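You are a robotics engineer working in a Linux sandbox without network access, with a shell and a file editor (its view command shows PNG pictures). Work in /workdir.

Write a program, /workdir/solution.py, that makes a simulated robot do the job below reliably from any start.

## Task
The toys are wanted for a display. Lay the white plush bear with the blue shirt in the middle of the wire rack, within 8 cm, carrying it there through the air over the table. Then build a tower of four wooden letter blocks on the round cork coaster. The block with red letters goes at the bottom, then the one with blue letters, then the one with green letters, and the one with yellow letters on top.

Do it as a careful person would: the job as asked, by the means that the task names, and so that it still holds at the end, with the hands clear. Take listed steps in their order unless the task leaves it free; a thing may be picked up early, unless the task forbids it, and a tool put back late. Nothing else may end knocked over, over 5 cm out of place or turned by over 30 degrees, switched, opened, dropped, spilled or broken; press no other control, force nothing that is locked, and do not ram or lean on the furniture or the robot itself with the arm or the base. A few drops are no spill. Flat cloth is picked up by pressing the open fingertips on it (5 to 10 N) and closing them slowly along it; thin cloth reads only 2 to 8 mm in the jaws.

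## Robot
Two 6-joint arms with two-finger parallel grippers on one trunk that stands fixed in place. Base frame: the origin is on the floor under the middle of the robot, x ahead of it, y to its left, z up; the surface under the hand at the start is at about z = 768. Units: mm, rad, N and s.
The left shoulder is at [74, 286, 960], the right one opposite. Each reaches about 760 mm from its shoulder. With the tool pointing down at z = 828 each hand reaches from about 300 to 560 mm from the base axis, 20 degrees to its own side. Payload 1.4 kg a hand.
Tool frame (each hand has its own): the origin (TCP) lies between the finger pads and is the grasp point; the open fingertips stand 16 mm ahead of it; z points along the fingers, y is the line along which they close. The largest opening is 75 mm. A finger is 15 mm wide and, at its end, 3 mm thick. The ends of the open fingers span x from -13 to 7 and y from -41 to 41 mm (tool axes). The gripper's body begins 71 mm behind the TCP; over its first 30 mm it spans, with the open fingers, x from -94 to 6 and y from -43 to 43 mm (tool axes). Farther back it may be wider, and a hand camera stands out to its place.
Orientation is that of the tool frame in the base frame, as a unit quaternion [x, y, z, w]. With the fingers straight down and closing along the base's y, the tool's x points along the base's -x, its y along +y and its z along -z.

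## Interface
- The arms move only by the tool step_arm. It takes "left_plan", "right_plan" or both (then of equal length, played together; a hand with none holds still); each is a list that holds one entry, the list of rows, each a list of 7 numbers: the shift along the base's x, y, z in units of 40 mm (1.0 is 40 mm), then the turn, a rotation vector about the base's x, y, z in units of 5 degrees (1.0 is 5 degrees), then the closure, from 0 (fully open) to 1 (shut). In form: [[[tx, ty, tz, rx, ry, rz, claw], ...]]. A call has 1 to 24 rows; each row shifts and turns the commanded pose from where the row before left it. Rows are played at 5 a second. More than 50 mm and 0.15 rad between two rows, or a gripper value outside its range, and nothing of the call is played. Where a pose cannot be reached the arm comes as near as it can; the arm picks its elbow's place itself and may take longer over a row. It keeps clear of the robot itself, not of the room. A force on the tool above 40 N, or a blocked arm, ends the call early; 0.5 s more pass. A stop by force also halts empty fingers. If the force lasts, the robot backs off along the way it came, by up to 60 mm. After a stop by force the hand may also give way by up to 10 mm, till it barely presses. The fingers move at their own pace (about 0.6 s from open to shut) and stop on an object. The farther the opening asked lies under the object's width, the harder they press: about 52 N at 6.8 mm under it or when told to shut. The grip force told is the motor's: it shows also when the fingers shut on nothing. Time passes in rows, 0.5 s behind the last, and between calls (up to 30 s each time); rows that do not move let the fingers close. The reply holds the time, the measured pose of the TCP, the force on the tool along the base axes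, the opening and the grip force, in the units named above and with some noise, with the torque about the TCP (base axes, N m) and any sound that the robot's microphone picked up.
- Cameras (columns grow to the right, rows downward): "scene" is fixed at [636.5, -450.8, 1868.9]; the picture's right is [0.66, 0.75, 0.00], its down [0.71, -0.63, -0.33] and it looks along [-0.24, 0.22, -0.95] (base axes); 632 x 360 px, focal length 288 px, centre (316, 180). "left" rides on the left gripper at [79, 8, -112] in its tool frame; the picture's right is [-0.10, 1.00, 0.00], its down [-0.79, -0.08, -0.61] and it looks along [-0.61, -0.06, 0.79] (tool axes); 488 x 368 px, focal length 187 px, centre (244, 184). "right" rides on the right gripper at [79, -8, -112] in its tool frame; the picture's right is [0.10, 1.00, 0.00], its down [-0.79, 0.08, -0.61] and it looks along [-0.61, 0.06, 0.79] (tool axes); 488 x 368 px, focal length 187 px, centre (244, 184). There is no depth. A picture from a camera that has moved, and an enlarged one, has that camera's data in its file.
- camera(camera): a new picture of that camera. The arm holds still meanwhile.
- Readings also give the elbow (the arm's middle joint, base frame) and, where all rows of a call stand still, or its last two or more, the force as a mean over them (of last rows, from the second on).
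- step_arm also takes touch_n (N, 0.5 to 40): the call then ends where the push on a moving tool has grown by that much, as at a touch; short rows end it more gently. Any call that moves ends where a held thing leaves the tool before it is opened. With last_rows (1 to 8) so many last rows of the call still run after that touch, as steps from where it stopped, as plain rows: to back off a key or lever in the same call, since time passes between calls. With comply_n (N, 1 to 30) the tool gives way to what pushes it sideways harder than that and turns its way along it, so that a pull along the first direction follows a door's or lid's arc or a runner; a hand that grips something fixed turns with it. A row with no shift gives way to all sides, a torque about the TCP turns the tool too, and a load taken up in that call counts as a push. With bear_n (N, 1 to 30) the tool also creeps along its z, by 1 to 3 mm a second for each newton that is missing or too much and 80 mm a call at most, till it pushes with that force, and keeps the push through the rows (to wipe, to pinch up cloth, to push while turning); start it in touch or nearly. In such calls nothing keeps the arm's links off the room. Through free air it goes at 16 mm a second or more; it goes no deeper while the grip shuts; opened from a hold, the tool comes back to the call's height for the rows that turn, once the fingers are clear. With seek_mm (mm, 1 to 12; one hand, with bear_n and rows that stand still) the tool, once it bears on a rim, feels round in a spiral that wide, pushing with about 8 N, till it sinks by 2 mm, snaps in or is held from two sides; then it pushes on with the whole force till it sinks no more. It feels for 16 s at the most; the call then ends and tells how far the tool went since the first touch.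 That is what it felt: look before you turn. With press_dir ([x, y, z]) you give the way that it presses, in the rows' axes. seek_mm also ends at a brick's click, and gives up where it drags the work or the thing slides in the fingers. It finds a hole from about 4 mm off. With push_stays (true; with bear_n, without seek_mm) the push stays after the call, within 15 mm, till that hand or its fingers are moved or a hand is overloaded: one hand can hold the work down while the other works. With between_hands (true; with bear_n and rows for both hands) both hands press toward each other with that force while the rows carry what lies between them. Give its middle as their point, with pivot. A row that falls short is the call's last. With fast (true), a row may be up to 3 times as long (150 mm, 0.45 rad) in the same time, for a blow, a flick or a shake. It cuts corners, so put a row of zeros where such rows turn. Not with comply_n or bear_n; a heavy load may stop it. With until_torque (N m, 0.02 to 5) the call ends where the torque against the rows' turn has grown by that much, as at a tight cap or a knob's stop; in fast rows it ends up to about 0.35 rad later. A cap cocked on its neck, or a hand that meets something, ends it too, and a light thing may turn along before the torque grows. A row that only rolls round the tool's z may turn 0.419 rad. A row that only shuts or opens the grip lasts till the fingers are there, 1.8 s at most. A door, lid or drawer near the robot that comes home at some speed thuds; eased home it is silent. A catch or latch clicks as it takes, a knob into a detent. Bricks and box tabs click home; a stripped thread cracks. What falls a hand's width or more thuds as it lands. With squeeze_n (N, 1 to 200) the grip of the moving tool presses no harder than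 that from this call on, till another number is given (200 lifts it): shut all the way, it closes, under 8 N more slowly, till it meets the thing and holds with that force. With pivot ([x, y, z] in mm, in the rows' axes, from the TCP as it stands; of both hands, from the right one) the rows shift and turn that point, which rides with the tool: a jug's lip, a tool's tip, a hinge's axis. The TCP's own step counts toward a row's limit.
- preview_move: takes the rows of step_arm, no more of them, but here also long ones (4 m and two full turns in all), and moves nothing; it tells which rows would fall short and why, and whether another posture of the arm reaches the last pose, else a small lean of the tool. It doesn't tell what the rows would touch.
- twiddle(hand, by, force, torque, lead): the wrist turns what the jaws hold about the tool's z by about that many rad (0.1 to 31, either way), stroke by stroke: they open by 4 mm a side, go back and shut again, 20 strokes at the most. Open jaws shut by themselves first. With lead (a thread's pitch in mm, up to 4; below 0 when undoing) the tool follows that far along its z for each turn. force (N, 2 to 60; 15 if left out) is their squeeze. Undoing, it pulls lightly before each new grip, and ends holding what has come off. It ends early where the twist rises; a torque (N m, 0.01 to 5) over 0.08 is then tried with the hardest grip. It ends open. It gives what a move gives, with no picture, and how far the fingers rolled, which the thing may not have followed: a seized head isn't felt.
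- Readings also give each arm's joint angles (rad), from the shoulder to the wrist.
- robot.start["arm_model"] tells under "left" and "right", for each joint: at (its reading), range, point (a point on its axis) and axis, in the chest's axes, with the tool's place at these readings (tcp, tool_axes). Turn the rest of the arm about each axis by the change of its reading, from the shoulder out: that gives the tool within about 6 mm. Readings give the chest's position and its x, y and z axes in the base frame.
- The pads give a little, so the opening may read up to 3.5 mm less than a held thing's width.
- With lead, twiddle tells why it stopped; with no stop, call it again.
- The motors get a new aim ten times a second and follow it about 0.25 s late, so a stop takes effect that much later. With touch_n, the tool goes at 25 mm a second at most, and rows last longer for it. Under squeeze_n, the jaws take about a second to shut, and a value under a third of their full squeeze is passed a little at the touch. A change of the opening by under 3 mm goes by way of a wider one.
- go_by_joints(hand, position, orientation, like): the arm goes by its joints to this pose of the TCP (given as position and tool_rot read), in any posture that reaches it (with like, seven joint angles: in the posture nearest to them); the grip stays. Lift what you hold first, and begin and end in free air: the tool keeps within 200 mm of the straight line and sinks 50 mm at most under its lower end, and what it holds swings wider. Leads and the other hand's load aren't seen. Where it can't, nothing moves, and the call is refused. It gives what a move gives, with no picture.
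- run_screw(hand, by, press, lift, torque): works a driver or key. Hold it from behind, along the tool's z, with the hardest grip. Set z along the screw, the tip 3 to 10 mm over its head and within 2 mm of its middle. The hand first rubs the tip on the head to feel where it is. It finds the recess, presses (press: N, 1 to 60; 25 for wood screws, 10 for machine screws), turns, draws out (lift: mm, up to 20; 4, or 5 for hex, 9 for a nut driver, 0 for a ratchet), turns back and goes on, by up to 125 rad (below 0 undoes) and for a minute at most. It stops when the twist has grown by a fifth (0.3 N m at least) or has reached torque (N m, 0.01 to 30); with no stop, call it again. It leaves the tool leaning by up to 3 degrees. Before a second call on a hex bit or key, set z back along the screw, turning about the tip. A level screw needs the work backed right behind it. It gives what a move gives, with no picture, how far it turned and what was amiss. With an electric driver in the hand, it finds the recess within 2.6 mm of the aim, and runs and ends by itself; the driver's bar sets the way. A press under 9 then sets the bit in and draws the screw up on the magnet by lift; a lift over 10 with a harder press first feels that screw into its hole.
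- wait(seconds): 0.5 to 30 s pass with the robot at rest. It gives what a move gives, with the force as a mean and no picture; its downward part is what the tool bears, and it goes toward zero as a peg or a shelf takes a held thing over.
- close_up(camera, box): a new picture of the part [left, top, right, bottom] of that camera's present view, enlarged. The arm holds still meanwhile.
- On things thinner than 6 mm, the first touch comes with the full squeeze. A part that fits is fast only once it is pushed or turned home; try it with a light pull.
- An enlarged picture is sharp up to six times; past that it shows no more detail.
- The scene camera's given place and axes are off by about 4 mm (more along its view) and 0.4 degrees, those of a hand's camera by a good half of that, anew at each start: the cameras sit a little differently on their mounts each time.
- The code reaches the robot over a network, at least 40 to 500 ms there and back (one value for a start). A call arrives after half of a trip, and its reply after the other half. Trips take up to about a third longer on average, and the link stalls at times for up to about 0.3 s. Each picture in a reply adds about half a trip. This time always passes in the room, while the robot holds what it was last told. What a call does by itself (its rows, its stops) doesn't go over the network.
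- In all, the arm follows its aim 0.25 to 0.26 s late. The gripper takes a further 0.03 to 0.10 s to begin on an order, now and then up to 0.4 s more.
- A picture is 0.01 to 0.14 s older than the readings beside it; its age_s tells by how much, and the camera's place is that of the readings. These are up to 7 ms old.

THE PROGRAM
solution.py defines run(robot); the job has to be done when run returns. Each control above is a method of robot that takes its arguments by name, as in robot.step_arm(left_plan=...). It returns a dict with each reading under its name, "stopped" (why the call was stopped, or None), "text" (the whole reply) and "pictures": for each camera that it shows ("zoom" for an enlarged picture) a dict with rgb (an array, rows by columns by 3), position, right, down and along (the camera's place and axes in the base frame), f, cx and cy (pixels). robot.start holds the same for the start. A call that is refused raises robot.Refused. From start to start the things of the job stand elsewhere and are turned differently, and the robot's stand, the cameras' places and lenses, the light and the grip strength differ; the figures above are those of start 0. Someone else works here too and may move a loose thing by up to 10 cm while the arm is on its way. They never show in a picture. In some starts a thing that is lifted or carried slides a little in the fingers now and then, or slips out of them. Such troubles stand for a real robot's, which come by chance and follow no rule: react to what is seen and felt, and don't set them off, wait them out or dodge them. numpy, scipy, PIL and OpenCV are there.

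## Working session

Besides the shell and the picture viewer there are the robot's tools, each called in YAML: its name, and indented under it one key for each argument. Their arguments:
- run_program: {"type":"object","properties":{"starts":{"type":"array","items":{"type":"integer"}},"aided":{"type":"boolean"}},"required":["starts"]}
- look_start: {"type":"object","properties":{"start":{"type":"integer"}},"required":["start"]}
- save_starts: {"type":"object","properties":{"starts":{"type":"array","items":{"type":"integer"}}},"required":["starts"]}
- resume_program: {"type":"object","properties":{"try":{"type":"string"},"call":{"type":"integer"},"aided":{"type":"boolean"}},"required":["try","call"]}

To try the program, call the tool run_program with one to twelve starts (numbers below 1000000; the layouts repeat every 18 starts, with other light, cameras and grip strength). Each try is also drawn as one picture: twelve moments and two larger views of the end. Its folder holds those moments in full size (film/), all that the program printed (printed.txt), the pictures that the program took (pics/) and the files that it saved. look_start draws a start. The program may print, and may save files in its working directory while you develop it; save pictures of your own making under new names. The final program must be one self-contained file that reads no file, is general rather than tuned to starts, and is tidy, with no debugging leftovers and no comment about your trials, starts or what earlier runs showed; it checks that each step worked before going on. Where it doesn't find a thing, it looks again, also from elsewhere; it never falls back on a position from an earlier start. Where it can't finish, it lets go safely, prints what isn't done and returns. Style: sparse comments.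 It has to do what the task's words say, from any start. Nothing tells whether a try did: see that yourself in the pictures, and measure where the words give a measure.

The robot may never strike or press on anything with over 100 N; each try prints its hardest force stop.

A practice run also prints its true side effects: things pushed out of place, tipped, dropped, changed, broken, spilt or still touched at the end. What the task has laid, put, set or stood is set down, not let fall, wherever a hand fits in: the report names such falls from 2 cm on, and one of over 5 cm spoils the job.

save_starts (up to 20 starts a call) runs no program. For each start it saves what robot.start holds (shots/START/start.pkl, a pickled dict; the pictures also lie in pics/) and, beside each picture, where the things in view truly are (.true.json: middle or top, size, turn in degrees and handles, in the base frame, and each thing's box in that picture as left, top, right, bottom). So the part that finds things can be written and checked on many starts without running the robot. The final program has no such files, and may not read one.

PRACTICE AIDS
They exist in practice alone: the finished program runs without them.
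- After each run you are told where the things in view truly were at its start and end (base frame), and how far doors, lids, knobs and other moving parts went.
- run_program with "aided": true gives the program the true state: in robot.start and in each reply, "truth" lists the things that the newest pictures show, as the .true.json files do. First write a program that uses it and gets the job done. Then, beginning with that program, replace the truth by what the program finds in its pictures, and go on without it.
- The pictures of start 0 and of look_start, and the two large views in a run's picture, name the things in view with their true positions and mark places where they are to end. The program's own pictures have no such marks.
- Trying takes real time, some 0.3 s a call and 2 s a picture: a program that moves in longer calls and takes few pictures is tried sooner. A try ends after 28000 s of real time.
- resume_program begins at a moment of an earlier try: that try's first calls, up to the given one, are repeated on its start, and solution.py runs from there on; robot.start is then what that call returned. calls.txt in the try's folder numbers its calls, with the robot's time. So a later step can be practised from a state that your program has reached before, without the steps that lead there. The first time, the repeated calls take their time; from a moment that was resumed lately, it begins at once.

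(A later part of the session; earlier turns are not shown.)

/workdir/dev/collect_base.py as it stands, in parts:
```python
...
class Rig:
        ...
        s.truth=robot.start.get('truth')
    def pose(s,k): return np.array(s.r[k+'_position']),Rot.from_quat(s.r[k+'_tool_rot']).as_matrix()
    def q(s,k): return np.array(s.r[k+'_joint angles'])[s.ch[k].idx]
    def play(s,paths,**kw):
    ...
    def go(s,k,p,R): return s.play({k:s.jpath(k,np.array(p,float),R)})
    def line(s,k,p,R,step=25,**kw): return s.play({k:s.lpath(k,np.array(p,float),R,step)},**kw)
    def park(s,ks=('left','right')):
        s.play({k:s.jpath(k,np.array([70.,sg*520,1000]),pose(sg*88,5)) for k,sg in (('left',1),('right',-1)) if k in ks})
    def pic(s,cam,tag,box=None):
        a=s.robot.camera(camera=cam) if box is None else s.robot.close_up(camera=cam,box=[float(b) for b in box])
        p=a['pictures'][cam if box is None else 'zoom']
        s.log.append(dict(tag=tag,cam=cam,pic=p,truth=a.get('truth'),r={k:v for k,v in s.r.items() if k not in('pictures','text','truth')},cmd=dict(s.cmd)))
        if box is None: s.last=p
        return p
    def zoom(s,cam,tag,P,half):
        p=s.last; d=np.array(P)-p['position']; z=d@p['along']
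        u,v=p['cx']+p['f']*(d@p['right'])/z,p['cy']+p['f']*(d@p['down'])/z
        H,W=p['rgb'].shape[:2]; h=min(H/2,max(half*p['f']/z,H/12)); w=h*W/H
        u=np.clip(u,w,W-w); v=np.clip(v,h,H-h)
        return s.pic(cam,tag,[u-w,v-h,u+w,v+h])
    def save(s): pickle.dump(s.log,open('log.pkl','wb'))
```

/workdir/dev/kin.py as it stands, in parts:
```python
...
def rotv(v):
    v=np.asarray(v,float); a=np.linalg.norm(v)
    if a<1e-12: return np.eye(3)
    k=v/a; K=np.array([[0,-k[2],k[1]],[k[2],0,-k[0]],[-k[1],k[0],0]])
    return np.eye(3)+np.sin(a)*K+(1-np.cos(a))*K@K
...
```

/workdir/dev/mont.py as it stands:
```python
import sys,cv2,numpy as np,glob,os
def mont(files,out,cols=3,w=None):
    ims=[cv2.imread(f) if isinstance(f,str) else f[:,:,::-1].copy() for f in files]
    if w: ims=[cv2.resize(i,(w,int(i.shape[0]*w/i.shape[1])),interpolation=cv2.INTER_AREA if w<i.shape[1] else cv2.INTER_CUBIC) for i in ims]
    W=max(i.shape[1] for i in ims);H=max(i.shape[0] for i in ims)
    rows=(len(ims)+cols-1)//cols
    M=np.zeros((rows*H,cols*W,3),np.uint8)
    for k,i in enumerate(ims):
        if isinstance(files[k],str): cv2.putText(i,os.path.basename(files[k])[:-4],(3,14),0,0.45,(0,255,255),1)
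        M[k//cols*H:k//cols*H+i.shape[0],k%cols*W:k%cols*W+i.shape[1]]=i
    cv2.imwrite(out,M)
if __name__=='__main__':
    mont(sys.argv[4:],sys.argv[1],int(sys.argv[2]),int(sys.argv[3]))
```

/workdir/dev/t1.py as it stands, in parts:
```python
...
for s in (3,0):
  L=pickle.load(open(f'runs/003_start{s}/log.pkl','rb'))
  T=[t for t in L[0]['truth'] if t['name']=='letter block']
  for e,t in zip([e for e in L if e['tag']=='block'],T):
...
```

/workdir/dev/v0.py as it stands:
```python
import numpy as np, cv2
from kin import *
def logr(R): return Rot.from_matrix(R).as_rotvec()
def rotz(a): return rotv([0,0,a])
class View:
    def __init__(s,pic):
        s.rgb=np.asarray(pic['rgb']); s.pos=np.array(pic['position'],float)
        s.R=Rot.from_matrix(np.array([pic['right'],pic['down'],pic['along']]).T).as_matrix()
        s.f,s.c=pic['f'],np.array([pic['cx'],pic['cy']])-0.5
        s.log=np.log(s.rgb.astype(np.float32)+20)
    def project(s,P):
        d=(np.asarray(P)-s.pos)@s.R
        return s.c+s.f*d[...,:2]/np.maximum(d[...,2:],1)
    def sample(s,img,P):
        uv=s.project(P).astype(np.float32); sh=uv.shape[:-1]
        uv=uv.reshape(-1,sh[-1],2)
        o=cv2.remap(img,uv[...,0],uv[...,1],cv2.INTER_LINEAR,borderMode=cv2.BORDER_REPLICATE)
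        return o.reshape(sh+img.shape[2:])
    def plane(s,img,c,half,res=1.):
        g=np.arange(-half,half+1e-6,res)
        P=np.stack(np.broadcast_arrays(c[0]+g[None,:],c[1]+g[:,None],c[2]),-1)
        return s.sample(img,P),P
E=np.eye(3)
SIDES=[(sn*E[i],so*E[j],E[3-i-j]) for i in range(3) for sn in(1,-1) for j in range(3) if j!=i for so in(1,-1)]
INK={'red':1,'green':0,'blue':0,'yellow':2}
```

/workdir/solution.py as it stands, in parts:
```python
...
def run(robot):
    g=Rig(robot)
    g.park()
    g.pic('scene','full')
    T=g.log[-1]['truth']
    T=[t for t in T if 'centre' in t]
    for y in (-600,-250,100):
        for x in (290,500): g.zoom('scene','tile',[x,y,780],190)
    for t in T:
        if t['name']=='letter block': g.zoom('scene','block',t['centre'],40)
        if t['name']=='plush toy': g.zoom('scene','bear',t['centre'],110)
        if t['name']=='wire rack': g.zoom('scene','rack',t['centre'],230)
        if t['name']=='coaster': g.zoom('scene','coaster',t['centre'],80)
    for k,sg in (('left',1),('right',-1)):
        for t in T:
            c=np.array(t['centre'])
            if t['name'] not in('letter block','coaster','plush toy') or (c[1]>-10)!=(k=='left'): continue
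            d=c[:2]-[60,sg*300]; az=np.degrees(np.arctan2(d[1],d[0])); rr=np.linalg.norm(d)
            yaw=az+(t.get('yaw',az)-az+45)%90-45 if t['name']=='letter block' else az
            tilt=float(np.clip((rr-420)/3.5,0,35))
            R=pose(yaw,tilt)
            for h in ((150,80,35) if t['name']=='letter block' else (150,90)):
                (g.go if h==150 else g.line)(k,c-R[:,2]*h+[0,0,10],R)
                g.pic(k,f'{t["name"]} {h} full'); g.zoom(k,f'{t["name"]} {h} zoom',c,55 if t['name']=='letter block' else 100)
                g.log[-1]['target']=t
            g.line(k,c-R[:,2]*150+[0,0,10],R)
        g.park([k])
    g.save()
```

View /workdir/tmp/m.png

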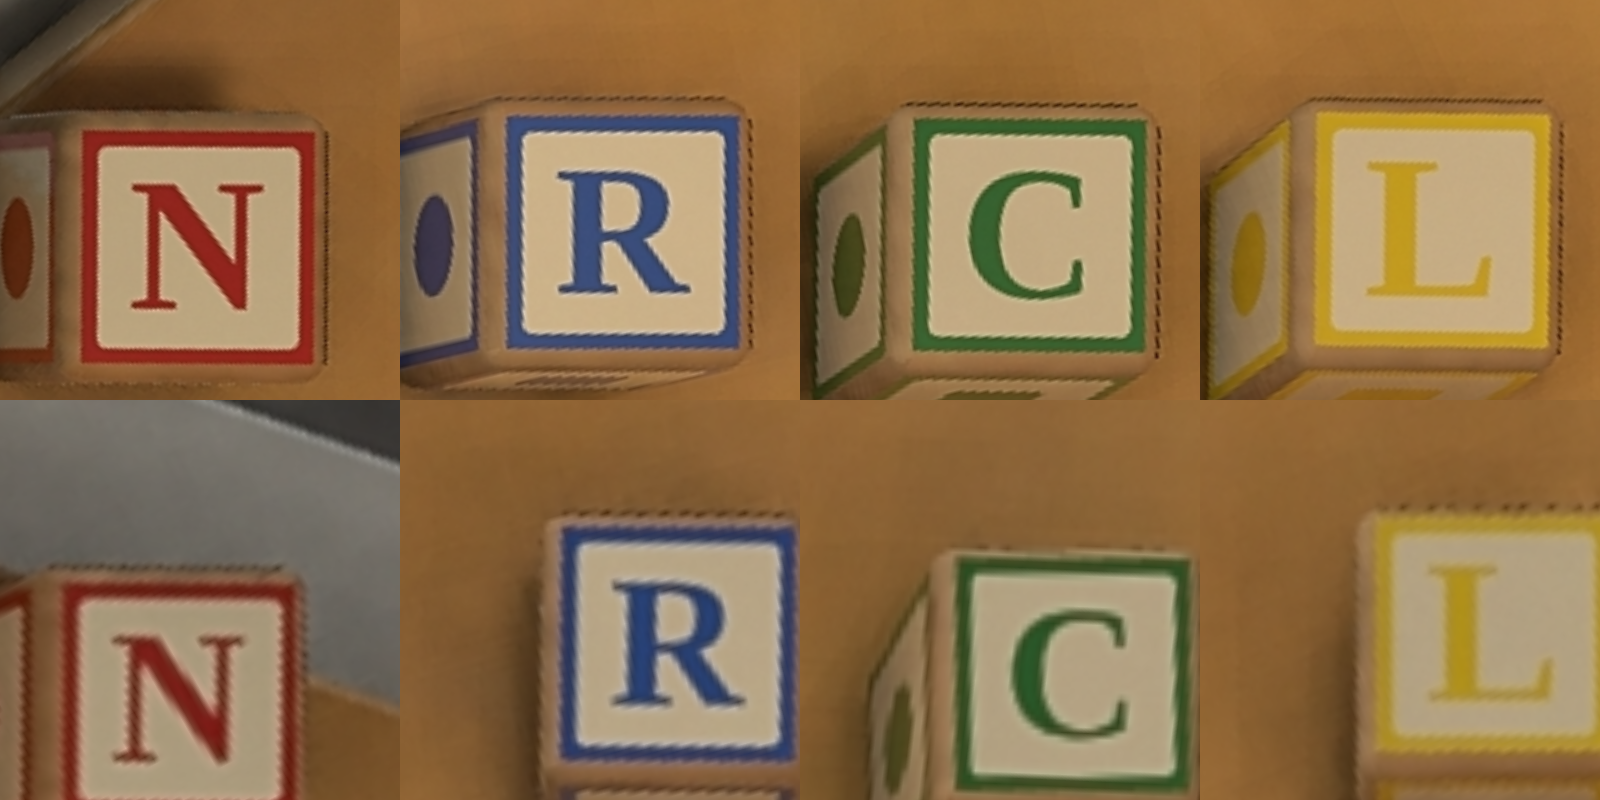

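```bash
cd /workdir; cat >> dev/v0.py <<'EOF'
from scipy.ndimage import gaussian_filter1d, maximum_filter
HALF,PANEL,FRAME=17.,12.65,14.55
SN,SO,ST=(np.array([s[i] for s in SIDES]) for i in range(3))
def square_search(img,res,halves,yaws):
    """best response of a bright square in a dark rim"""
    best=np.full(img.shape,-9,np.float32); arg=np.zeros(img.shape+(2,),np.float32)
    n=int(max(halves)*1.4/res)+3
    y,x=np.mgrid[-n:n+1,-n:n+1]*res
    for h in halves:
        for a in yaws:
            S=[]
            for k in range(4):
                b=a+k*np.pi/2; u=x*np.cos(b)+y*np.sin(b); w=np.abs(y*np.cos(b)-x*np.sin(b))<0.8*h
                i=w*np.exp(-0.5*((u-h+1.4)/0.8)**2); o=w*np.exp(-0.5*((u-h-1.0)/0.7)**2)
                S.append(cv2.filter2D(img,-1,(i/i.sum()-o/o.sum()).astype(np.float32),borderType=cv2.BORDER_REPLICATE))
            S=np.array(S); sc=0.7*S.min(0)+0.3*S.mean(0)
            m=sc>best; best[m]=sc[m]; arg[m]=(h,a)
    return best,arg
def fit_cube(v,ink,p,R,sig_p=30.,sig_r=0.2,spans=(3.5,2.5,1.5,0.7,0.5),hide=None,dbg=None):
    img=v.rgb[...,ink].astype(np.float32)
    p0,R0=p,R; t=np.linspace(-10,10,9); ds=0.1
    for span in spans:
        n,o,a=SN@R.T,SO@R.T,ST@R.T
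        mid=p+HALF*n; ray=v.pos-mid; cos=(ray*n).sum(1)/np.linalg.norm(ray,axis=1)
        k=cos>0.17; n,o,a,mid,cos=n[k],o[k],a[k],mid[k],cos[k]
        s=np.arange(PANEL-span-1.5,FRAME+span+1.5,ds)
        base=mid[:,None]+t[:,None]*a[:,None]
        P=base[:,:,None]+s[:,None]*o[:,None,None]
        prof=sum(v.sample(img,P+e*a[:,None,None]) for e in(-0.8,0,0.8))/3
        px=v.f/np.linalg.norm(p-v.pos)
        d=gaussian_filter1d(prof,max(0.25 if span<1 else 0.45,0.5/px)/ds,axis=-1,order=1,mode='nearest')/ds/(prof.mean(-1,keepdims=True)+15)
        m=int(round(span/ds)); i0=15; i1=15+int(round((FRAME-PANEL)/ds))
        inner,outer=-d[...,i0:i0+2*m+1],d[...,i1:i1+2*m+1]
        X=[];Q=[];W=[];Tn=[];F=[]
        for resp,r,wt in ([(inner+np.clip(outer,-9,np.abs(inner)),PANEL,1)] if span>1 else [(inner,PANEL,1),(outer,FRAME,1)]):
            j=resp.argmax(-1); jj=np.clip(j,1,2*m-1)[...,None]
            l,c,h=(np.take_along_axis(resp,jj+e,-1)[...,0] for e in(-1,0,1))
            off=(jj[...,0]-m+np.clip(0.5*(l-h)/np.minimum(l-2*c+h,-1e-9),-1,1))*ds
            ok=(j>0)&(j<2*m)&(c>0.06)
            x=base+r*o[:,None]
            if hide is not None: ok&=~hide(x)
            X.append(x[ok]); Q.append(v.project(x+off[...,None]*o[:,None])[ok]); W.append(np.minimum(c/0.25,1)[ok])
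            Tn.append((v.project(x+a[:,None])-v.project(x))[ok]); F.append(ok)
        X,Q,W,Tn=map(np.concatenate,(X,Q,W,Tn))
        if len(X)<12: return None
        N=np.c_[-Tn[:,1],Tn[:,0]]/np.linalg.norm(Tn,axis=1)[:,None]/px
        L=(X-p)@R
        for it in range(5):
            Y=p+L@R.T; c=(Y-v.pos)@v.R
            e=((Q-v.project(Y))*N).sum(1)
            G=(np.c_[N,-(N*c[:,:2]).sum(1)/c[:,2]]*v.f/c[:,2:])@v.R.T
            J=np.c_[G,np.cross(Y-p,G)]
            sc=max(span*0.25*0.8**it,0.12)
            w=W/(1+(e/sc)**2)**2/(max(span,0.5)*0.5)**2
            pw=np.r_[np.ones(3)/sig_p**2,np.ones(3)/sig_r**2]
            H=J.T@(J*w[:,None])+np.diag(pw)
            u=np.linalg.solve(H,J.T@(w*e)+pw*np.r_[p0-p,logr(R0@R.T)])
            p=p+u[:3]; R=rotv(u[3:])@R
    if dbg is not None: dbg.append((Q,e))
    return dict(p=p,R=R,n=int((abs(e)<0.25).sum()),of=2*len(n)*len(t),rms=float(np.median(abs(e))),sd=np.sqrt(np.diag(np.linalg.inv(H))))
def colour(v,p,R):
    t=np.linspace(-10,10,9)
    k=SN[:,2]>0.5
    P=lambda r:p+((HALF*SN[k]+r*SO[k])[:,None]+t[:,None]*ST[k][:,None])@R.T
    return np.median(v.sample(v.log,P(13.6)).reshape(-1,3),0)-np.median(v.sample(v.log,P(11.)).reshape(-1,3),0)
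EOF
cat > dev/t2.py <<'EOF'
import sys; sys.path.insert(0,'dev')
from v0 import *
from mont import mont
import pickle,time
np.set_printoptions(precision=1,suppress=True,linewidth=200)
ims=[]
for s in (0,2,3,13):
  L=pickle.load(open(f'runs/003_start{s}/log.pkl','rb'))
  T=[t for t in L[0]['truth'] if t['name']=='letter block']
  for e in L:
    if not(e['tag'].startswith('letter') and 'zoom' in e['tag']): continue
    t=e['target']; i=T.index(t); name=['red','blue','green','yellow'][i]
    c=np.array(t['centre']); yaw=t['yaw']
    if s==3 and i==1: continue
    v=View(e['pic']); t0=time.time()
    im,P=v.plane(v.log.min(2),c+[0,0,17],50,1.)
    b,arg=square_search(im,1.,(11.5,12.65,13.9),np.radians(np.arange(0,90,7.5)))
    j=np.unravel_index(b.argmax(),b.shape); h,a=arg[j]
    top=v.pos+(P[j]-v.pos)*PANEL/h
    R=rotz(a); dbg=[]
    f=fit_cube(v,INK[name],top-[0,0,17],R,dbg=dbg)
    if f is None: print('fail'); continue
    Rt=rotz(np.radians(yaw)); Rt=max((Rt@rotz(k*np.pi/2) for k in range(4)),key=lambda Q:np.trace(Q@f['R'].T))
    D=Rt@f['R'].T
    tcp=np.array(e['r'][e['cam']+'_position'])
    true=c+D@(tcp-f['p'])
    print(s,e['cam'][0],name[:3],e['tag'][13:16],'%.2f'%b[j],f['n'],f['of'],'%.3f'%f['rms'],'rot',np.degrees(logr(D)),'dpos',true-tcp,'sd',f['sd'][:3],np.degrees(f['sd'][3:]),'q',np.array(e['r'][e['cam']+'_joint angles'])[[0,1,3,4,5,6]],(colour(v,f['p'],f['R'])*10))
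EOF
python3 dev/t2.py
```

```text
0 l red 150 0.75 132 144 0.044 rot [ 2.5 -2.   2.4] dpos [ 1.4  6.3 -3. ] sd [0.1 0.2 0.5] [0.2 0.3 0.3] q [ 1.   0.4  1.5  1.2  1.6 -0.3] [ -2.6 -11.9 -11.1]
0 l red 80  0.87 132 144 0.052 rot [ 2.6 -1.9  2.2] dpos [ 1.5  5.8 -2.9] sd [0.1 0.1 0.4] [0.2 0.3 0.3] q [ 1.   0.4  1.7  1.   1.6 -0.3] [ -2.7 -15.1 -14.8]
0 l red 35  0.94 137 144 0.050 rot [ 2.6 -1.8  2.1] dpos [ 2.5  6.2 -2.4] sd [0.1 0.1 0.3] [0.2 0.3 0.3] q [ 1.   0.5  1.8  0.8  1.6 -0.3] [ -2.7 -15.  -14.5]
0 l gre 150 0.52 113 144 0.038 rot [ 2.4 -0.8  2.3] dpos [-1.6  3.8 -1.8] sd [0.1 0.1 0.5] [0.3 0.2 0.3] q [ 0.5  0.8  0.9  1.5  1.6 -0.2] [-11.9  -5.   -8.8]
0 l gre 80  0.63 126 144 0.035 rot [ 2.6 -0.8  2.4] dpos [-0.8  4.7 -2.1] sd [0.1 0.1 0.3] [0.2 0.2 0.3] q [ 0.5  0.8  1.2  1.2  1.6 -0.2] [-12.5  -5.2  -9.4]
0 l gre 35  0.54 128 144 0.035 rot [ 2.5 -0.7  2.4] dpos [-0.3  4.3 -1.8] sd [0.1 0.1 0.3] [0.3 0.2 0.3] q [ 0.5  0.8  1.3  1.1  1.6 -0.2] [-12.6  -5.2  -9.4]
0 l yel 150 0.55 86 144 0.081 rot [ 2.4 -0.6  2.1] dpos [-0.7  6.5 -5.1] sd [0.1 0.3 0.5] [0.3 0.4 0.4] q [ 0.7  0.7  1.1  1.2  1.5 -0.5] [ -0.1  -1.  -11.2]
0 l yel 80  0.49 91 144 0.084 rot [ 2.3 -0.6  2.1] dpos [ 0.   6.6 -4.5] sd [0.1 0.3 0.4] [0.3 0.3 0.4] q [ 0.7  0.7  1.2  1.   1.5 -0.5] [ -0.2  -1.1 -11.2]
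0 l yel 35  0.52 82 144 0.095 rot [ 2.5 -0.4  2.1] dpos [ 0.7  6.  -4.1] sd [0.1 0.2 0.3] [0.3 0.4 0.4] q [ 0.7  0.8  1.3  0.9  1.5 -0.4] [ -0.2  -1.1 -10.9]
0 r blu 150 0.71 126 144 0.031 rot [-0.5  0.4  4.1] dpos [-2.  -1.2 -1.7] sd [0.1 0.1 0.5] [0.3 0.2 0.2] q [ 0.3  0.8  0.9  1.5  1.6 -0.3] [-15.   -8.3  -1. ]
0 r blu 80  0.76 126 144 0.029 rot [-0.6  0.4  4.1] dpos [-1.6 -1.  -1.5] sd [0.1 0.1 0.4] [0.3 0.2 0.3] q [ 0.3  0.8  1.1  1.2  1.6 -0.3] [-15.5  -8.4  -1.1]
0 r blu 35  0.77 128 144 0.030 rot [-0.6  0.4  4.1] dpos [-0.8 -1.3 -1.1] sd [0.1 0.1 0.3] [0.3 0.2 0.3] q [ 0.3  0.8  1.2  1.   1.6 -0.3] [-14.8  -8.1  -0.8]
2 l red 150 0.83 118 144 0.035 rot [-0.9 -2.1 -5.2] dpos [-1.7 -1.4  2.1] sd [0.1 0.1 0.5] [0.2 0.2 0.2] q [ 0.5  0.3  1.7  1.2  1.6 -0.2] [ -2.2 -12.7 -11.9]
2 l red 80  0.97 124 144 0.031 rot [-0.9 -2.  -5.2] dpos [-1.4 -1.8  2.5] sd [0.1 0.1 0.3] [0.2 0.2 0.2] q [ 0.5  0.3  1.9  0.9  1.6 -0.2] [ -2.5 -15.6 -15.6]
2 l red 35  0.94 126 144 0.025 rot [-0.8 -2.1 -5.3] dpos [-0.8 -1.8  2.6] sd [0.1 0.1 0.3] [0.2 0.2 0.2] q [ 0.5  0.4  1.9  0.8  1.6 -0.2] [ -2.6 -16.  -16.2]
2 l gre 150 0.60 113 144 0.036 rot [-0.5 -2.3 -5.5] dpos [-1.  -0.4  2.4] sd [0.1 0.1 0.5] [0.2 0.2 0.2] q [ 0.3  0.7  1.   1.4  1.6 -0.6] [-11.9  -5.1  -9. ]
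2 l gre 80  0.61 126 144 0.036 rot [-0.4 -2.2 -5.4] dpos [-0.4 -0.   2.9] sd [0.1 0.1 0.3] [0.2 0.2 0.2] q [ 0.3  0.7  1.3  1.1  1.6 -0.6] [-13.   -5.3  -9.7]
2 l gre 35  0.59 127 144 0.034 rot [-0.4 -2.1 -5.4] dpos [-0.1 -0.1  3.1] sd [0.1 0.1 0.3] [0.2 0.2 0.3] q [ 0.3  0.7  1.4  1.   1.6 -0.6] [-13.2  -5.3  -9.8]
2 l yel 150 0.88 86 144 0.069 rot [-0.2 -3.8 -4.2] dpos [0.8 2.9 1.7] sd [0.1 0.4 0.5] [0.3 0.3 0.3] q [ 0.4  0.6  1.3  1.   1.3 -0.7] [ -0.2  -1.1 -13.7]
2 l yel 80  0.78 77 144 0.130 rot [ 0.  -3.7 -4.3] dpos [1.4 1.9 2.3] sd [0.1 0.3 0.4] [0.3 0.4 0.4] q [ 0.5  0.7  1.3  0.8  1.3 -0.7] [ -0.2  -1.  -13.8]
2 l yel 35  0.49 87 144 0.096 rot [ 0.9 -3.2 -4.4] dpos [2.  1.1 2.8] sd [0.1 0.3 0.2] [0.3 0.3 0.4] q [ 0.5  0.8  1.3  0.7  1.3 -0.6] [ -0.2  -1.1 -11.8]
2 r blu 150 0.48 127 144 0.048 rot [-2.2  4.4  3.6] dpos [  6.3  -6.1 -11.3] sd [0.1 0.2 0.5] [0.2 0.3 0.3] q [ 0.6  0.7  0.9  1.4  1.5 -0.6] [-13.7  -8.2  -1. ]
2 r blu 80  0.61 126 144 0.044 rot [-2.2  4.5  3.6] dpos [  6.   -7.1 -10.2] sd [0.1 0.2 0.4] [0.2 0.3 0.3] q [ 0.6  0.8  1.2  1.1  1.5 -0.6] [-15.4  -8.5  -1.2]
2 r blu 35  0.54 131 144 0.052 rot [-2.4  4.6  3.6] dpos [ 6.3 -6.8 -9.7] sd [0.1 0.2 0.3] [0.2 0.3 0.3] q [ 0.6  0.8  1.3  1.   1.5 -0.6] [-15.1  -8.1  -1. ]
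3 l red 150 0.79 114 144 0.039 rot [-0.4  2.9 -0.9] dpos [-2.2  8.8 -5.8] sd [0.1 0.1 0.5] [0.3 0.2 0.3] q [0.9 0.4 1.5 1.3 1.6 0.2] [ -2.7 -14.9 -14.7]
3 l red 80  0.78 127 144 0.046 rot [-0.6  3.  -1.2] dpos [-1.4 10.1 -5.4] sd [0.1 0.1 0.4] [0.3 0.2 0.3] q [0.9 0.4 1.7 1.  1.6 0.2] [ -2.8 -15.6 -15.3]
3 l red 35  0.71 135 144 0.050 rot [-0.5  3.  -1.1] dpos [-0.2 11.1 -5. ] sd [0.1 0.1 0.3] [0.3 0.2 0.3] q [0.9 0.5 1.8 0.8 1.6 0.2] [ -2.6 -15.3 -14.9]
3 r gre 150 0.38 126 144 0.028 rot [-1.1  4.3 -1.7] dpos [  4.2 -11.6  -8.3] sd [0.2 0.1 0.4] [0.3 0.2 0.3] q [0.7 0.7 1.  1.3 1.7 0.7] [-11.2  -5.   -8.5]
3 r gre 80  0.70 126 144 0.026 rot [-1.   4.3 -1.4] dpos [  4.3 -10.5  -7.6] sd [0.2 0.1 0.3] [0.3 0.2 0.3] q [0.6 0.7 1.2 1.1 1.7 0.7] [-13.   -5.2  -9.4]
3 r gre 35  0.69 127 144 0.027 rot [-1.1  4.4 -1.4] dpos [  4.9 -10.9  -7.8] sd [0.1 0.1 0.2] [0.3 0.2 0.3] q [0.6 0.8 1.3 1.  1.7 0.7] [-12.6  -4.9  -9. ]
3 r yel 150 0.75 87 144 0.066 rot [-0.4  4.3 -1. ] dpos [  2.4  -9.7 -10.9] sd [0.3 0.1 0.5] [0.3 0.2 0.4] q [0.5 0.6 1.1 1.2 1.8 0.8] [ -0.1  -1.  -12.2]
3 r yel 80  0.63 83 144 0.062 rot [-0.2  4.2 -0.9] dpos [ 3.7 -9.8 -9.6] sd [0.3 0.1 0.4] [0.3 0.2 0.4] q [0.5 0.7 1.3 0.9 1.8 0.7] [ -0.1  -1.  -11.8]
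3 r yel 35  0.48 42 144 0.067 rot [-1.8  0.8 -1.5] dpos [ 12.4 -11.7   9.5] sd [0.9 0.4 0.9] [1.2 0.7 0.9] q [0.5 0.8 1.3 0.8 1.8 0.7] [ 0.2 -0.2 -9.8]
13 l red 150 0.90 133 144 0.046 rot [ 3.  -0.4 -0.5] dpos [ 4.  10.2 -3. ] sd [0.1 0.2 0.4] [0.2 0.3 0.3] q [ 1.   0.3  1.6  1.2  1.6 -0.5] [ -2.5 -14.5 -13.9]
13 l red 80  0.99 144 144 0.040 rot [ 3.1 -0.5 -0.5] dpos [ 4.2  9.9 -3.1] sd [0.1 0.1 0.3] [0.2 0.3 0.3] q [ 1.   0.3  1.8  1.   1.6 -0.5] [ -2.6 -15.3 -15.1]
13 l red 35  0.87 144 144 0.042 rot [ 3.2 -0.3 -0.6] dpos [ 5.1 10.2 -2.8] sd [0.1 0.1 0.2] [0.2 0.3 0.3] q [ 1.   0.4  1.9  0.8  1.6 -0.5] [ -2.5 -14.9 -14.5]
13 r blu 150 0.61 111 144 0.050 rot [-0.7  2.2  1.7] dpos [ 1.8 -4.4 -2.6] sd [0.1 0.1 0.5] [0.3 0.2 0.3] q [ 0.1  0.4  1.5  1.3  1.6 -0.2] [-14.7  -8.5  -1.1]
13 r blu 80  0.69 117 144 0.039 rot [-0.8  2.3  1.7] dpos [ 1.2 -4.4 -2.1] sd [0.1 0.1 0.4] [0.3 0.2 0.3] q [ 0.1  0.4  1.7  1.   1.6 -0.2] [-15.2  -8.6  -1.2]
13 r blu 35  0.60 119 144 0.040 rot [-0.8  2.3  1.8] dpos [ 1.5 -4.1 -1.7] sd [0.1 0.1 0.3] [0.3 0.2 0.3] q [ 0.1  0.5  1.8  0.8  1.6 -0.3] [-14.3  -8.1  -0.9]
13 r gre 150 0.54 135 144 0.037 rot [-2.2  1.3  1.4] dpos [  4.  -10.3  -6.3] sd [0.2 0.2 0.4] [0.3 0.2 0.3] q [0.6 0.6 1.2 1.2 1.6 0. ] [-11.4  -5.2  -8.9]
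13 r gre 80  0.49 135 144 0.033 rot [-2.2  1.4  1.5] dpos [ 4.1 -9.9 -6. ] sd [0.1 0.2 0.3] [0.3 0.2 0.3] q [0.6 0.7 1.3 1.  1.6 0. ] [-11.4  -5.2  -8.9]
13 r gre 35  0.55 137 144 0.039 rot [-2.2  1.5  1.6] dpos [ 4.1 -9.4 -5.8] sd [0.1 0.2 0.2] [0.3 0.2 0.3] q [0.6 0.8 1.3 0.8 1.6 0. ] [-11.4  -5.5  -9.1]
13 r yel 150 0.74 61 144 0.154 rot [-1.2  1.3  2. ] dpos [ 1.9 -8.3 -5.2] sd [0.2 0.1 0.8] [0.4 0.4 0.4] q [0.5 0.5 1.3 1.3 1.6 0.4] [ -0.1  -1.1 -14. ]
13 r yel 80  0.77 65 144 0.033 rot [-1.5  2.1  2. ] dpos [ 3.1 -7.8 -4.1] sd [0.2 0.1 0.4] [0.4 0.3 0.3] q [0.5 0.5 1.5 1.1 1.6 0.4] [ -0.2  -1.1 -15. ]
13 r yel 35  0.81 72 144 0.035 rot [-1.4  2.   2. ] dpos [ 3.1 -7.9 -3.4] sd [0.2 0.1 0.3] [0.4 0.2 0.3] q [0.5 0.6 1.6 0.9 1.6 0.4] [  0.1  -0.8 -13.9]
```

```bash
cd /workdir; cat > dev/t3.py <<'EOF'
import sys; sys.path.insert(0,'dev')
from v0 import *
from mont import mont
import pickle,time
ims=[]
for s in (2,3,13):
  L=pickle.load(open(f'runs/003_start{s}/log.pkl','rb'))
  T=[t for t in L[0]['truth'] if t['name']=='letter block']
  for e in L:
    if e['tag']!='letter block 35 zoom' or T.index(e['target'])!=3: continue
    v=View(e['pic']); u=v.project(np.array(e['target']['centre'])).astype(int)
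    im=v.rgb[max(0,u[1]-130):u[1]+130,u[0]-130:u[0]+130].astype(np.float32)
    lg=np.log(im+20)
    def n(x): 
        a,b=np.percentile(x,(1,99)); return np.dstack([np.clip((x-a)/(b-a)*255,0,255).astype(np.uint8)]*3)
    ims+=[im.astype(np.uint8),n(im[...,2]),n(lg[...,2]-lg[...,1]),n(lg[...,2]+lg[...,0]-2*lg[...,1])]
mont(ims,'tmp/m.png',4,400)
EOF
python3 dev/t3.py
```

```text
(no output)
```

View /workdir/tmp/m.png

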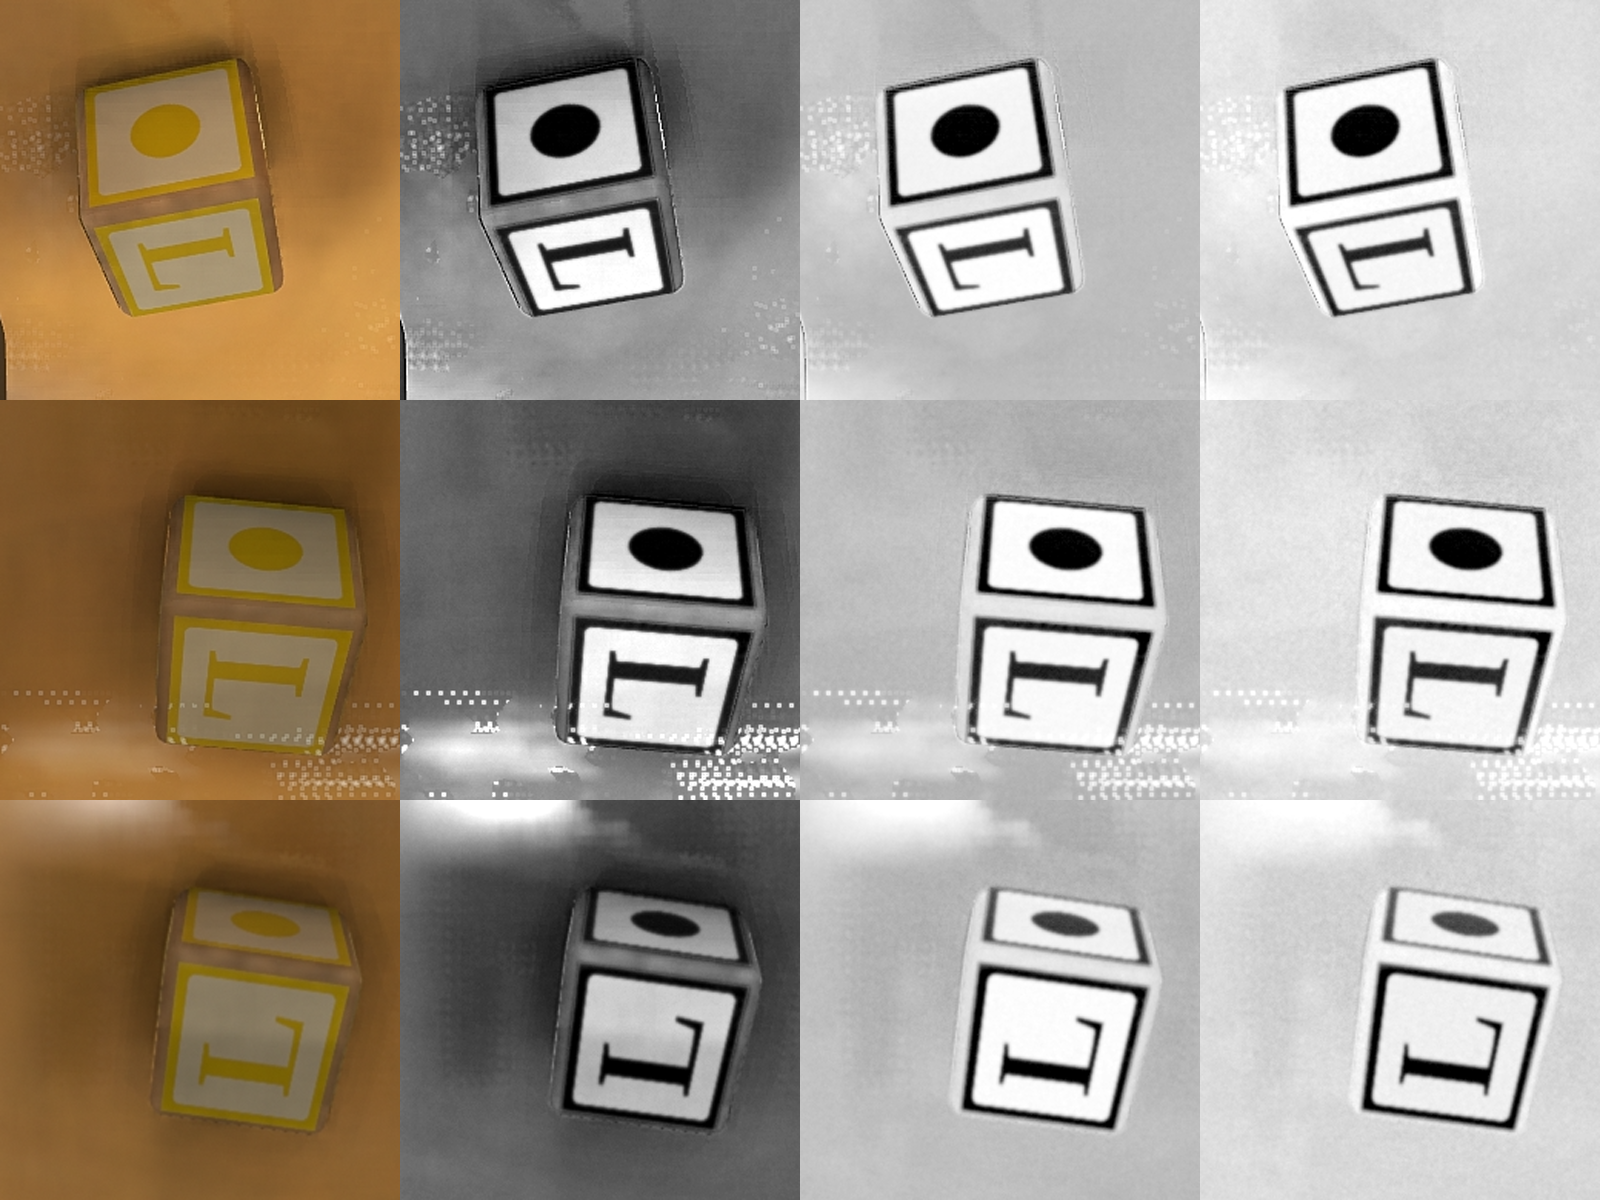

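```bash
cd /workdir; cat >> dev/v0.py <<'EOF'
def fit2(v,ink,p,R,sig_p=30.,sig_r=0.2,spans=(3.5,2.5,1.5,0.8,0.6),hide=None,dbg=None):
    img=v.log@np.array(ink,np.float32)
    p0,R0=p,R; t=np.linspace(-10,10,9); ds=0.1; MID=13.6
    for span in spans:
        n,o,a=SN@R.T,SO@R.T,ST@R.T
        mid=p+HALF*n; ray=v.pos-mid; cos=(ray*n).sum(1)/np.linalg.norm(ray,axis=1)
        k=cos>0.17; n,o,a,mid,cos=n[k],o[k],a[k],mid[k],cos[k]
        m=int(round(span/ds))
        s=np.arange(-m-25,m+26)*ds
        X=mid[:,None]+t[:,None]*a[:,None]+MID*o[:,None]
        P=X[:,:,None]+s[:,None]*o[:,None,None]
        prof=np.median([v.sample(img,P+e*a[:,None,None]) for e in(-0.9,0,0.9)],0)
        px=v.f/np.linalg.norm(p-v.pos)
        d=gaussian_filter1d(prof,max(0.35 if span<1 else 0.5,0.5/px)/ds,axis=-1,order=1,mode='nearest')/ds
        inner,outer=-d[...,15:16+2*m],d[...,35:36+2*m]
        resp=np.sqrt(np.maximum(inner,0)*np.maximum(outer,0))
        j=resp.argmax(-1); jj=np.clip(j,1,2*m-1)[...,None]
        l,c,h=(np.take_along_axis(resp,jj+e,-1)[...,0] for e in(-1,0,1))
        off=(jj[...,0]-m+np.clip(0.5*(l-h)/np.minimum(l-2*c+h,-1e-9),-1,1))*ds
        ok=(j>0)&(j<2*m)&(c>0.04)
        if hide is not None: ok&=~hide(X)
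        Q=v.project(X+off[...,None]*o[:,None])[ok]; W=np.minimum(c/0.25,1)[ok]
        Tn=(v.project(X+a[:,None])-v.project(X))[ok]; X=X[ok]
        if len(X)<12: return None
        N=np.c_[-Tn[:,1],Tn[:,0]]/np.linalg.norm(Tn,axis=1)[:,None]/px
        L=(X-p)@R
        for it in range(5):
            Y=p+L@R.T; c=(Y-v.pos)@v.R
            e=((Q-v.project(Y))*N).sum(1)
            G=(np.c_[N,-(N*c[:,:2]).sum(1)/c[:,2]]*v.f/c[:,2:])@v.R.T
            J=np.c_[G,np.cross(Y-p,G)]
            sc=max(span*0.6*0.75**it,0.2)
            w=W/(1+(e/sc)**2)**2/(span*0.3)**2
            pw=np.r_[np.ones(3)/sig_p**2,np.ones(3)/sig_r**2]
            H=J.T@(J*w[:,None])+np.diag(pw)
            u=np.linalg.solve(H,J.T@(w*e)+pw*np.r_[p0-p,logr(R0@R.T)])
            p=p+u[:3]; R=rotv(u[3:])@R
    if dbg is not None: dbg.append((Q,e))
    return dict(p=p,R=R,n=int((abs(e)<0.25).sum()),of=len(n)*len(t),rms=float(np.median(abs(e))),sd=np.sqrt(np.diag(np.linalg.inv(H))))
EOF
cat > dev/t2.py <<'EOF'
import sys; sys.path.insert(0,'dev')
from v0 import *
from mont import mont
import pickle,time,collections
np.set_printoptions(precision=2,suppress=True,linewidth=200)
OPT={'red':[(0,1,0),(-1,1,0),(-.6,1,0)],'green':[(1,0,0),(1,-2,1),(1,-.6,0),(1.2,-1,0)],'blue':[(1,0,0),(1,0,-1),(1,0,-.5),(1.5,-1,0)],'yellow':[(0,0,1),(1,-2,1),(0,-1,1),(.5,-1.3,1)]}
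res=collections.defaultdict(list)
for s in (0,2,3,13):
  L=pickle.load(open(f'runs/003_start{s}/log.pkl','rb'))
  T=[t for t in L[0]['truth'] if t['name']=='letter block']
  for e in L:
    if not(e['tag'].startswith('letter') and 'zoom' in e['tag']): continue
    t=e['target']; i=T.index(t); name=['red','blue','green','yellow'][i]
    c=np.array(t['centre']); yaw=t['yaw']
    if s==3 and i==1: continue
    v=View(e['pic']); t0=time.time()
    im,P=v.plane(v.log.min(2),c+[0,0,17],50,1.)
    b,arg=square_search(im,1.,(11.5,12.65,13.9),np.radians(np.arange(0,90,7.5)))
    j=np.unravel_index(b.argmax(),b.shape); h,a=arg[j]
    top=v.pos+(P[j]-v.pos)*PANEL/h
    R=rotz(a); dbg=[]
    for ink in OPT[name]:
        f=fit2(v,ink,top-[0,0,17],R,dbg=dbg)
        Rt=rotz(np.radians(yaw)); Rt=max((Rt@rotz(k*np.pi/2) for k in range(4)),key=lambda Q:np.trace(Q@f['R'].T))
        D=Rt@f['R'].T
        tcp=np.array(e['r'][e['cam']+'_position'])
        true=c+D@(tcp-f['p'])
        res[name,ink].append([f['n']/f['of'],f['rms'],*np.degrees(logr(D)),*(true-tcp)])
for k,r in res.items():
    r=np.array(r); g=r[:,2:].reshape(-1,3,6)
    print(k,'inl',r[:,0].mean().round(2),r[:,0].min().round(2),'rms %.3f'%r[:,1].mean(),'spread',np.sqrt(g.var(1).mean(0)),'mean',g.mean((0,1)),'near-far',(g[:,2]-g[:,0]).mean(0)[3:])
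EOF
python3 dev/t2.py
```

```text
('red', (0, 1, 0)) inl 0.95 0.85 rms 0.034 spread [0.08 0.13 0.11 0.76 0.57 0.22] mean [ 0.98 -0.35 -1.14  0.84  6.3  -2.22] near-far [1.68 0.12 0.41]
('red', (-1, 1, 0)) inl 0.97 0.88 rms 0.030 spread [0.06 0.08 0.09 0.58 0.52 0.29] mean [ 1.   -0.27 -1.15  1.04  6.18 -2.46] near-far [1.31 0.25 0.64]
('red', (-0.6, 1, 0)) inl 0.96 0.86 rms 0.032 spread [0.07 0.09 0.09 0.65 0.53 0.26] mean [ 0.99 -0.31 -1.15  0.96  6.23 -2.35] near-far [1.46 0.2  0.54]
('green', (1, 0, 0)) inl 0.93 0.85 rms 0.036 spread [0.08 0.13 0.09 0.6  0.31 0.22] mean [-0.31  0.69 -0.74  1.76 -4.11 -3.34] near-far [1.07 0.3  0.31]
('green', (1, -2, 1)) inl 0.96 0.88 rms 0.036 spread [0.08 0.13 0.08 0.58 0.31 0.29] mean [-0.31  0.73 -0.73  1.92 -4.11 -3.61] near-far [0.91 0.3  0.53]
('green', (1, -0.6, 0)) inl 0.93 0.83 rms 0.036 spread [0.05 0.08 0.09 0.43 0.33 0.25] mean [-0.29  0.75 -0.75  1.92 -4.17 -3.48] near-far [0.75 0.46 0.49]
('green', (1.2, -1, 0)) inl 0.93 0.82 rms 0.035 spread [0.04 0.06 0.09 0.35 0.36 0.27] mean [-0.27  0.79 -0.75  2.04 -4.22 -3.57] near-far [0.56 0.59 0.55]
('yellow', (0, 0, 1)) inl 0.82 0.35 rms 0.054 spread [0.2  0.95 0.31 2.53 0.97 4.59] mean [-0.08 -0.16 -0.29  1.86 -2.35 -2.1 ] near-far [ 4.43 -1.41  5.42]
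('yellow', (1, -2, 1)) inl 0.92 0.36 rms 0.048 spread [0.22 1.24 0.08 1.87 0.53 4.75] mean [ 0.16  0.19 -0.27  3.06 -2.96 -3.06] near-far [ 1.93 -0.51  6.47]
('yellow', (0, -1, 1)) inl 0.9 0.36 rms 0.050 spread [0.21 1.14 0.08 2.01 0.54 4.7 ] mean [ 0.12  0.14 -0.29  2.88 -2.84 -2.87] near-far [ 2.23 -0.68  6.35]
('yellow', (0.5, -1.3, 1)) inl 0.89 0.35 rms 0.049 spread [0.2  1.12 0.1  2.05 0.56 4.67] mean [ 0.11  0.13 -0.29  2.84 -2.81 -2.87] near-far [ 2.36 -0.81  6.28]
('blue', (1, 0, 0)) inl 0.91 0.75 rms 0.031 spread [0.09 0.1  0.06 0.32 0.35 0.52] mean [-1.12  2.39  3.16  2.05 -4.09 -4.86] near-far [0.52 0.   1.09]
('blue', (1, 0, -1)) inl 0.93 0.74 rms 0.024 spread [0.09 0.09 0.06 0.26 0.5  0.71] mean [-1.44  2.58  3.1   2.43 -3.39 -5.45] near-far [ 0.05 -0.94  1.59]
('blue', (1, 0, -0.5)) inl 0.95 0.82 rms 0.029 spread [0.07 0.07 0.06 0.31 0.31 0.61] mean [-1.2   2.49  3.16  2.29 -3.84 -5.2 ] near-far [ 0.13 -0.3   1.34]
('blue', (1.5, -1, 0)) inl 0.9 0.71 rms 0.026 spread [0.07 0.07 0.05 0.33 0.3  0.52] mean [-1.15  2.43  3.16  2.12 -4.03 -4.86] near-far [ 0.28 -0.16  1.11]
```

```bash
cd /workdir; cat > dev/c2.py <<'EOF'
def run(robot):
    g=Rig(robot)
    g.park(['left'])
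    g.pic('scene','full')
    cam=g.last['position']
    k='right'
    p=np.array([560.,-200,1000])
    R=pose(0,90)
    for tag,Q in (('front',R),('side',rotv([np.pi/2,0,0])@R),('side2',rotv([-np.pi/2,0,0])@R)):
        g.go(k,p,Q); g.pic('scene','f'); g.zoom('scene',tag,p-Q[:,2]*100,170)
    g.go(k,p,R); g.claw[k]=0.55; g.line(k,p,R); g.pic('scene','f'); g.zoom('scene','front half',p-R[:,2]*100,170)
    g.save()
EOF
cat dev/kin.py dev/collect_base.py dev/c2.py > solution.py
cat > dev/t4.py <<'EOF'
import sys; sys.path.insert(0,'dev')
from v0 import *
from mont import mont
import pickle
def grid(im,half,res,step):
    im=im.copy()
    for g in np.arange(-(half//step)*step,half+1,step):
        i=int(round((g+half)/res)); o=im.copy()
        cv2.line(o,(i,0),(i,9999),(0,255,0) if g else (255,0,0)); cv2.line(o,(0,i),(9999,i),(0,255,0) if g else (255,0,0))
        im=cv2.addWeighted(im,0.7,o,0.3,0)
        cv2.putText(im,str(int(g)),(i+1,10),0,0.35,(255,255,255)); cv2.putText(im,str(int(g)),(1,i-1),0,0.35,(255,255,255))
    return im
if __name__=='__main__':
  ims=[]
  for s in (13,3,2):
    L=pickle.load(open(f'runs/003_start{s}/log.pkl','rb'))
    t=[t for t in L[0]['truth'] if t['name']=='plush toy'][0]
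    v=View([e for e in L if e['tag']=='bear'][0]['pic'])
    g=np.arange(-110,110,0.4); R=rotz(np.radians(49))
    P=np.array(t['centre'])+g[None,:,None]*R[:,0]-g[:,None,None]*R[:,1]
    ims.append(grid(v.sample(v.rgb,P),110,0.4,20))
  for s in (13,3,2):
    L=pickle.load(open(f'runs/003_start{s}/log.pkl','rb'))
    t=[t for t in L[0]['truth'] if t['name']=='wire rack' and 'top' in t][0]
    v=View([e for e in L if e['tag']=='rack'][0]['pic'])
    g=np.arange(-220,220,0.8); R=rotz(np.radians(t['yaw']))
    P=np.array(t['top'])+g[None,:,None]*R[:,0]-g[:,None,None]*R[:,1]
    ims.append(grid(v.sample(v.rgb,P),220,0.8,40)); print((v.pos-t['top'])@R)
  mont(ims,'tmp/m.png',3)
EOF
python3 dev/t4.py
```

```text
[ 581.26505257   62.72406759 1479.1       ]
[ 353.50030175  352.18420842 1107.6       ]
[-371.40266123 -385.42173425 1137.6       ]
```

run_program:
  starts: [1]
  aided: true

```text
start 1: the program ran to its end; ended at 19 s after 15 calls; force stops 1, the hardest at 40 N; side effects: none; picture: runs/004_start1/film.png
truly, at the start (base frame, mm): plush toy middle [387.0, -203.0, 797.0]; wire rack top [518.0, -499.0, 778.0], turned -172.0 degrees; letter block middle [391.0, 226.0, 785.0], turned -156.0 degrees; coaster top [369.0, -32.0, 774.0], turned -31.0 degrees; letter block middle [497.0, -93.0, 785.0], turned 8.0 degrees; letter block middle [506.0, 116.0, 785.0], turned 76.0 degrees; letter block middle [543.0, -9.0, 785.0], turned 163.0 degrees; coaster middle [369.0, -32.0, 771.0], turned -31.0 degrees
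truly, at the end (base frame, mm): plush toy middle [385.0, -203.0, 797.0]; wire rack top [518.0, -499.0, 778.0], turned -172.0 degrees; letter block middle [391.0, 226.0, 785.0], turned -156.0 degrees; coaster top [369.0, -32.0, 774.0], turned -31.0 degrees; letter block middle [497.0, -93.0, 785.0], turned 8.0 degrees; letter block middle [506.0, 116.0, 785.0], turned 76.0 degrees; letter block middle [543.0, -9.0, 785.0], turned 163.0 degrees; coaster middle [369.0, -32.0, 771.0], turned -31.0 degrees; wire rack middle [518.0, -499.0, 823.0], turned -173.0 degrees; network plug A middle [811.0, -57.0, 774.0], turned 110.0 degrees
unreachable [ 560. -200. 1000.] 662.6487910026536
STOP stopped in row 9 (right hand): the force on the tool passed its limit at 40 N (the readings are from after the stop); the commanded pose is now the measured one
```

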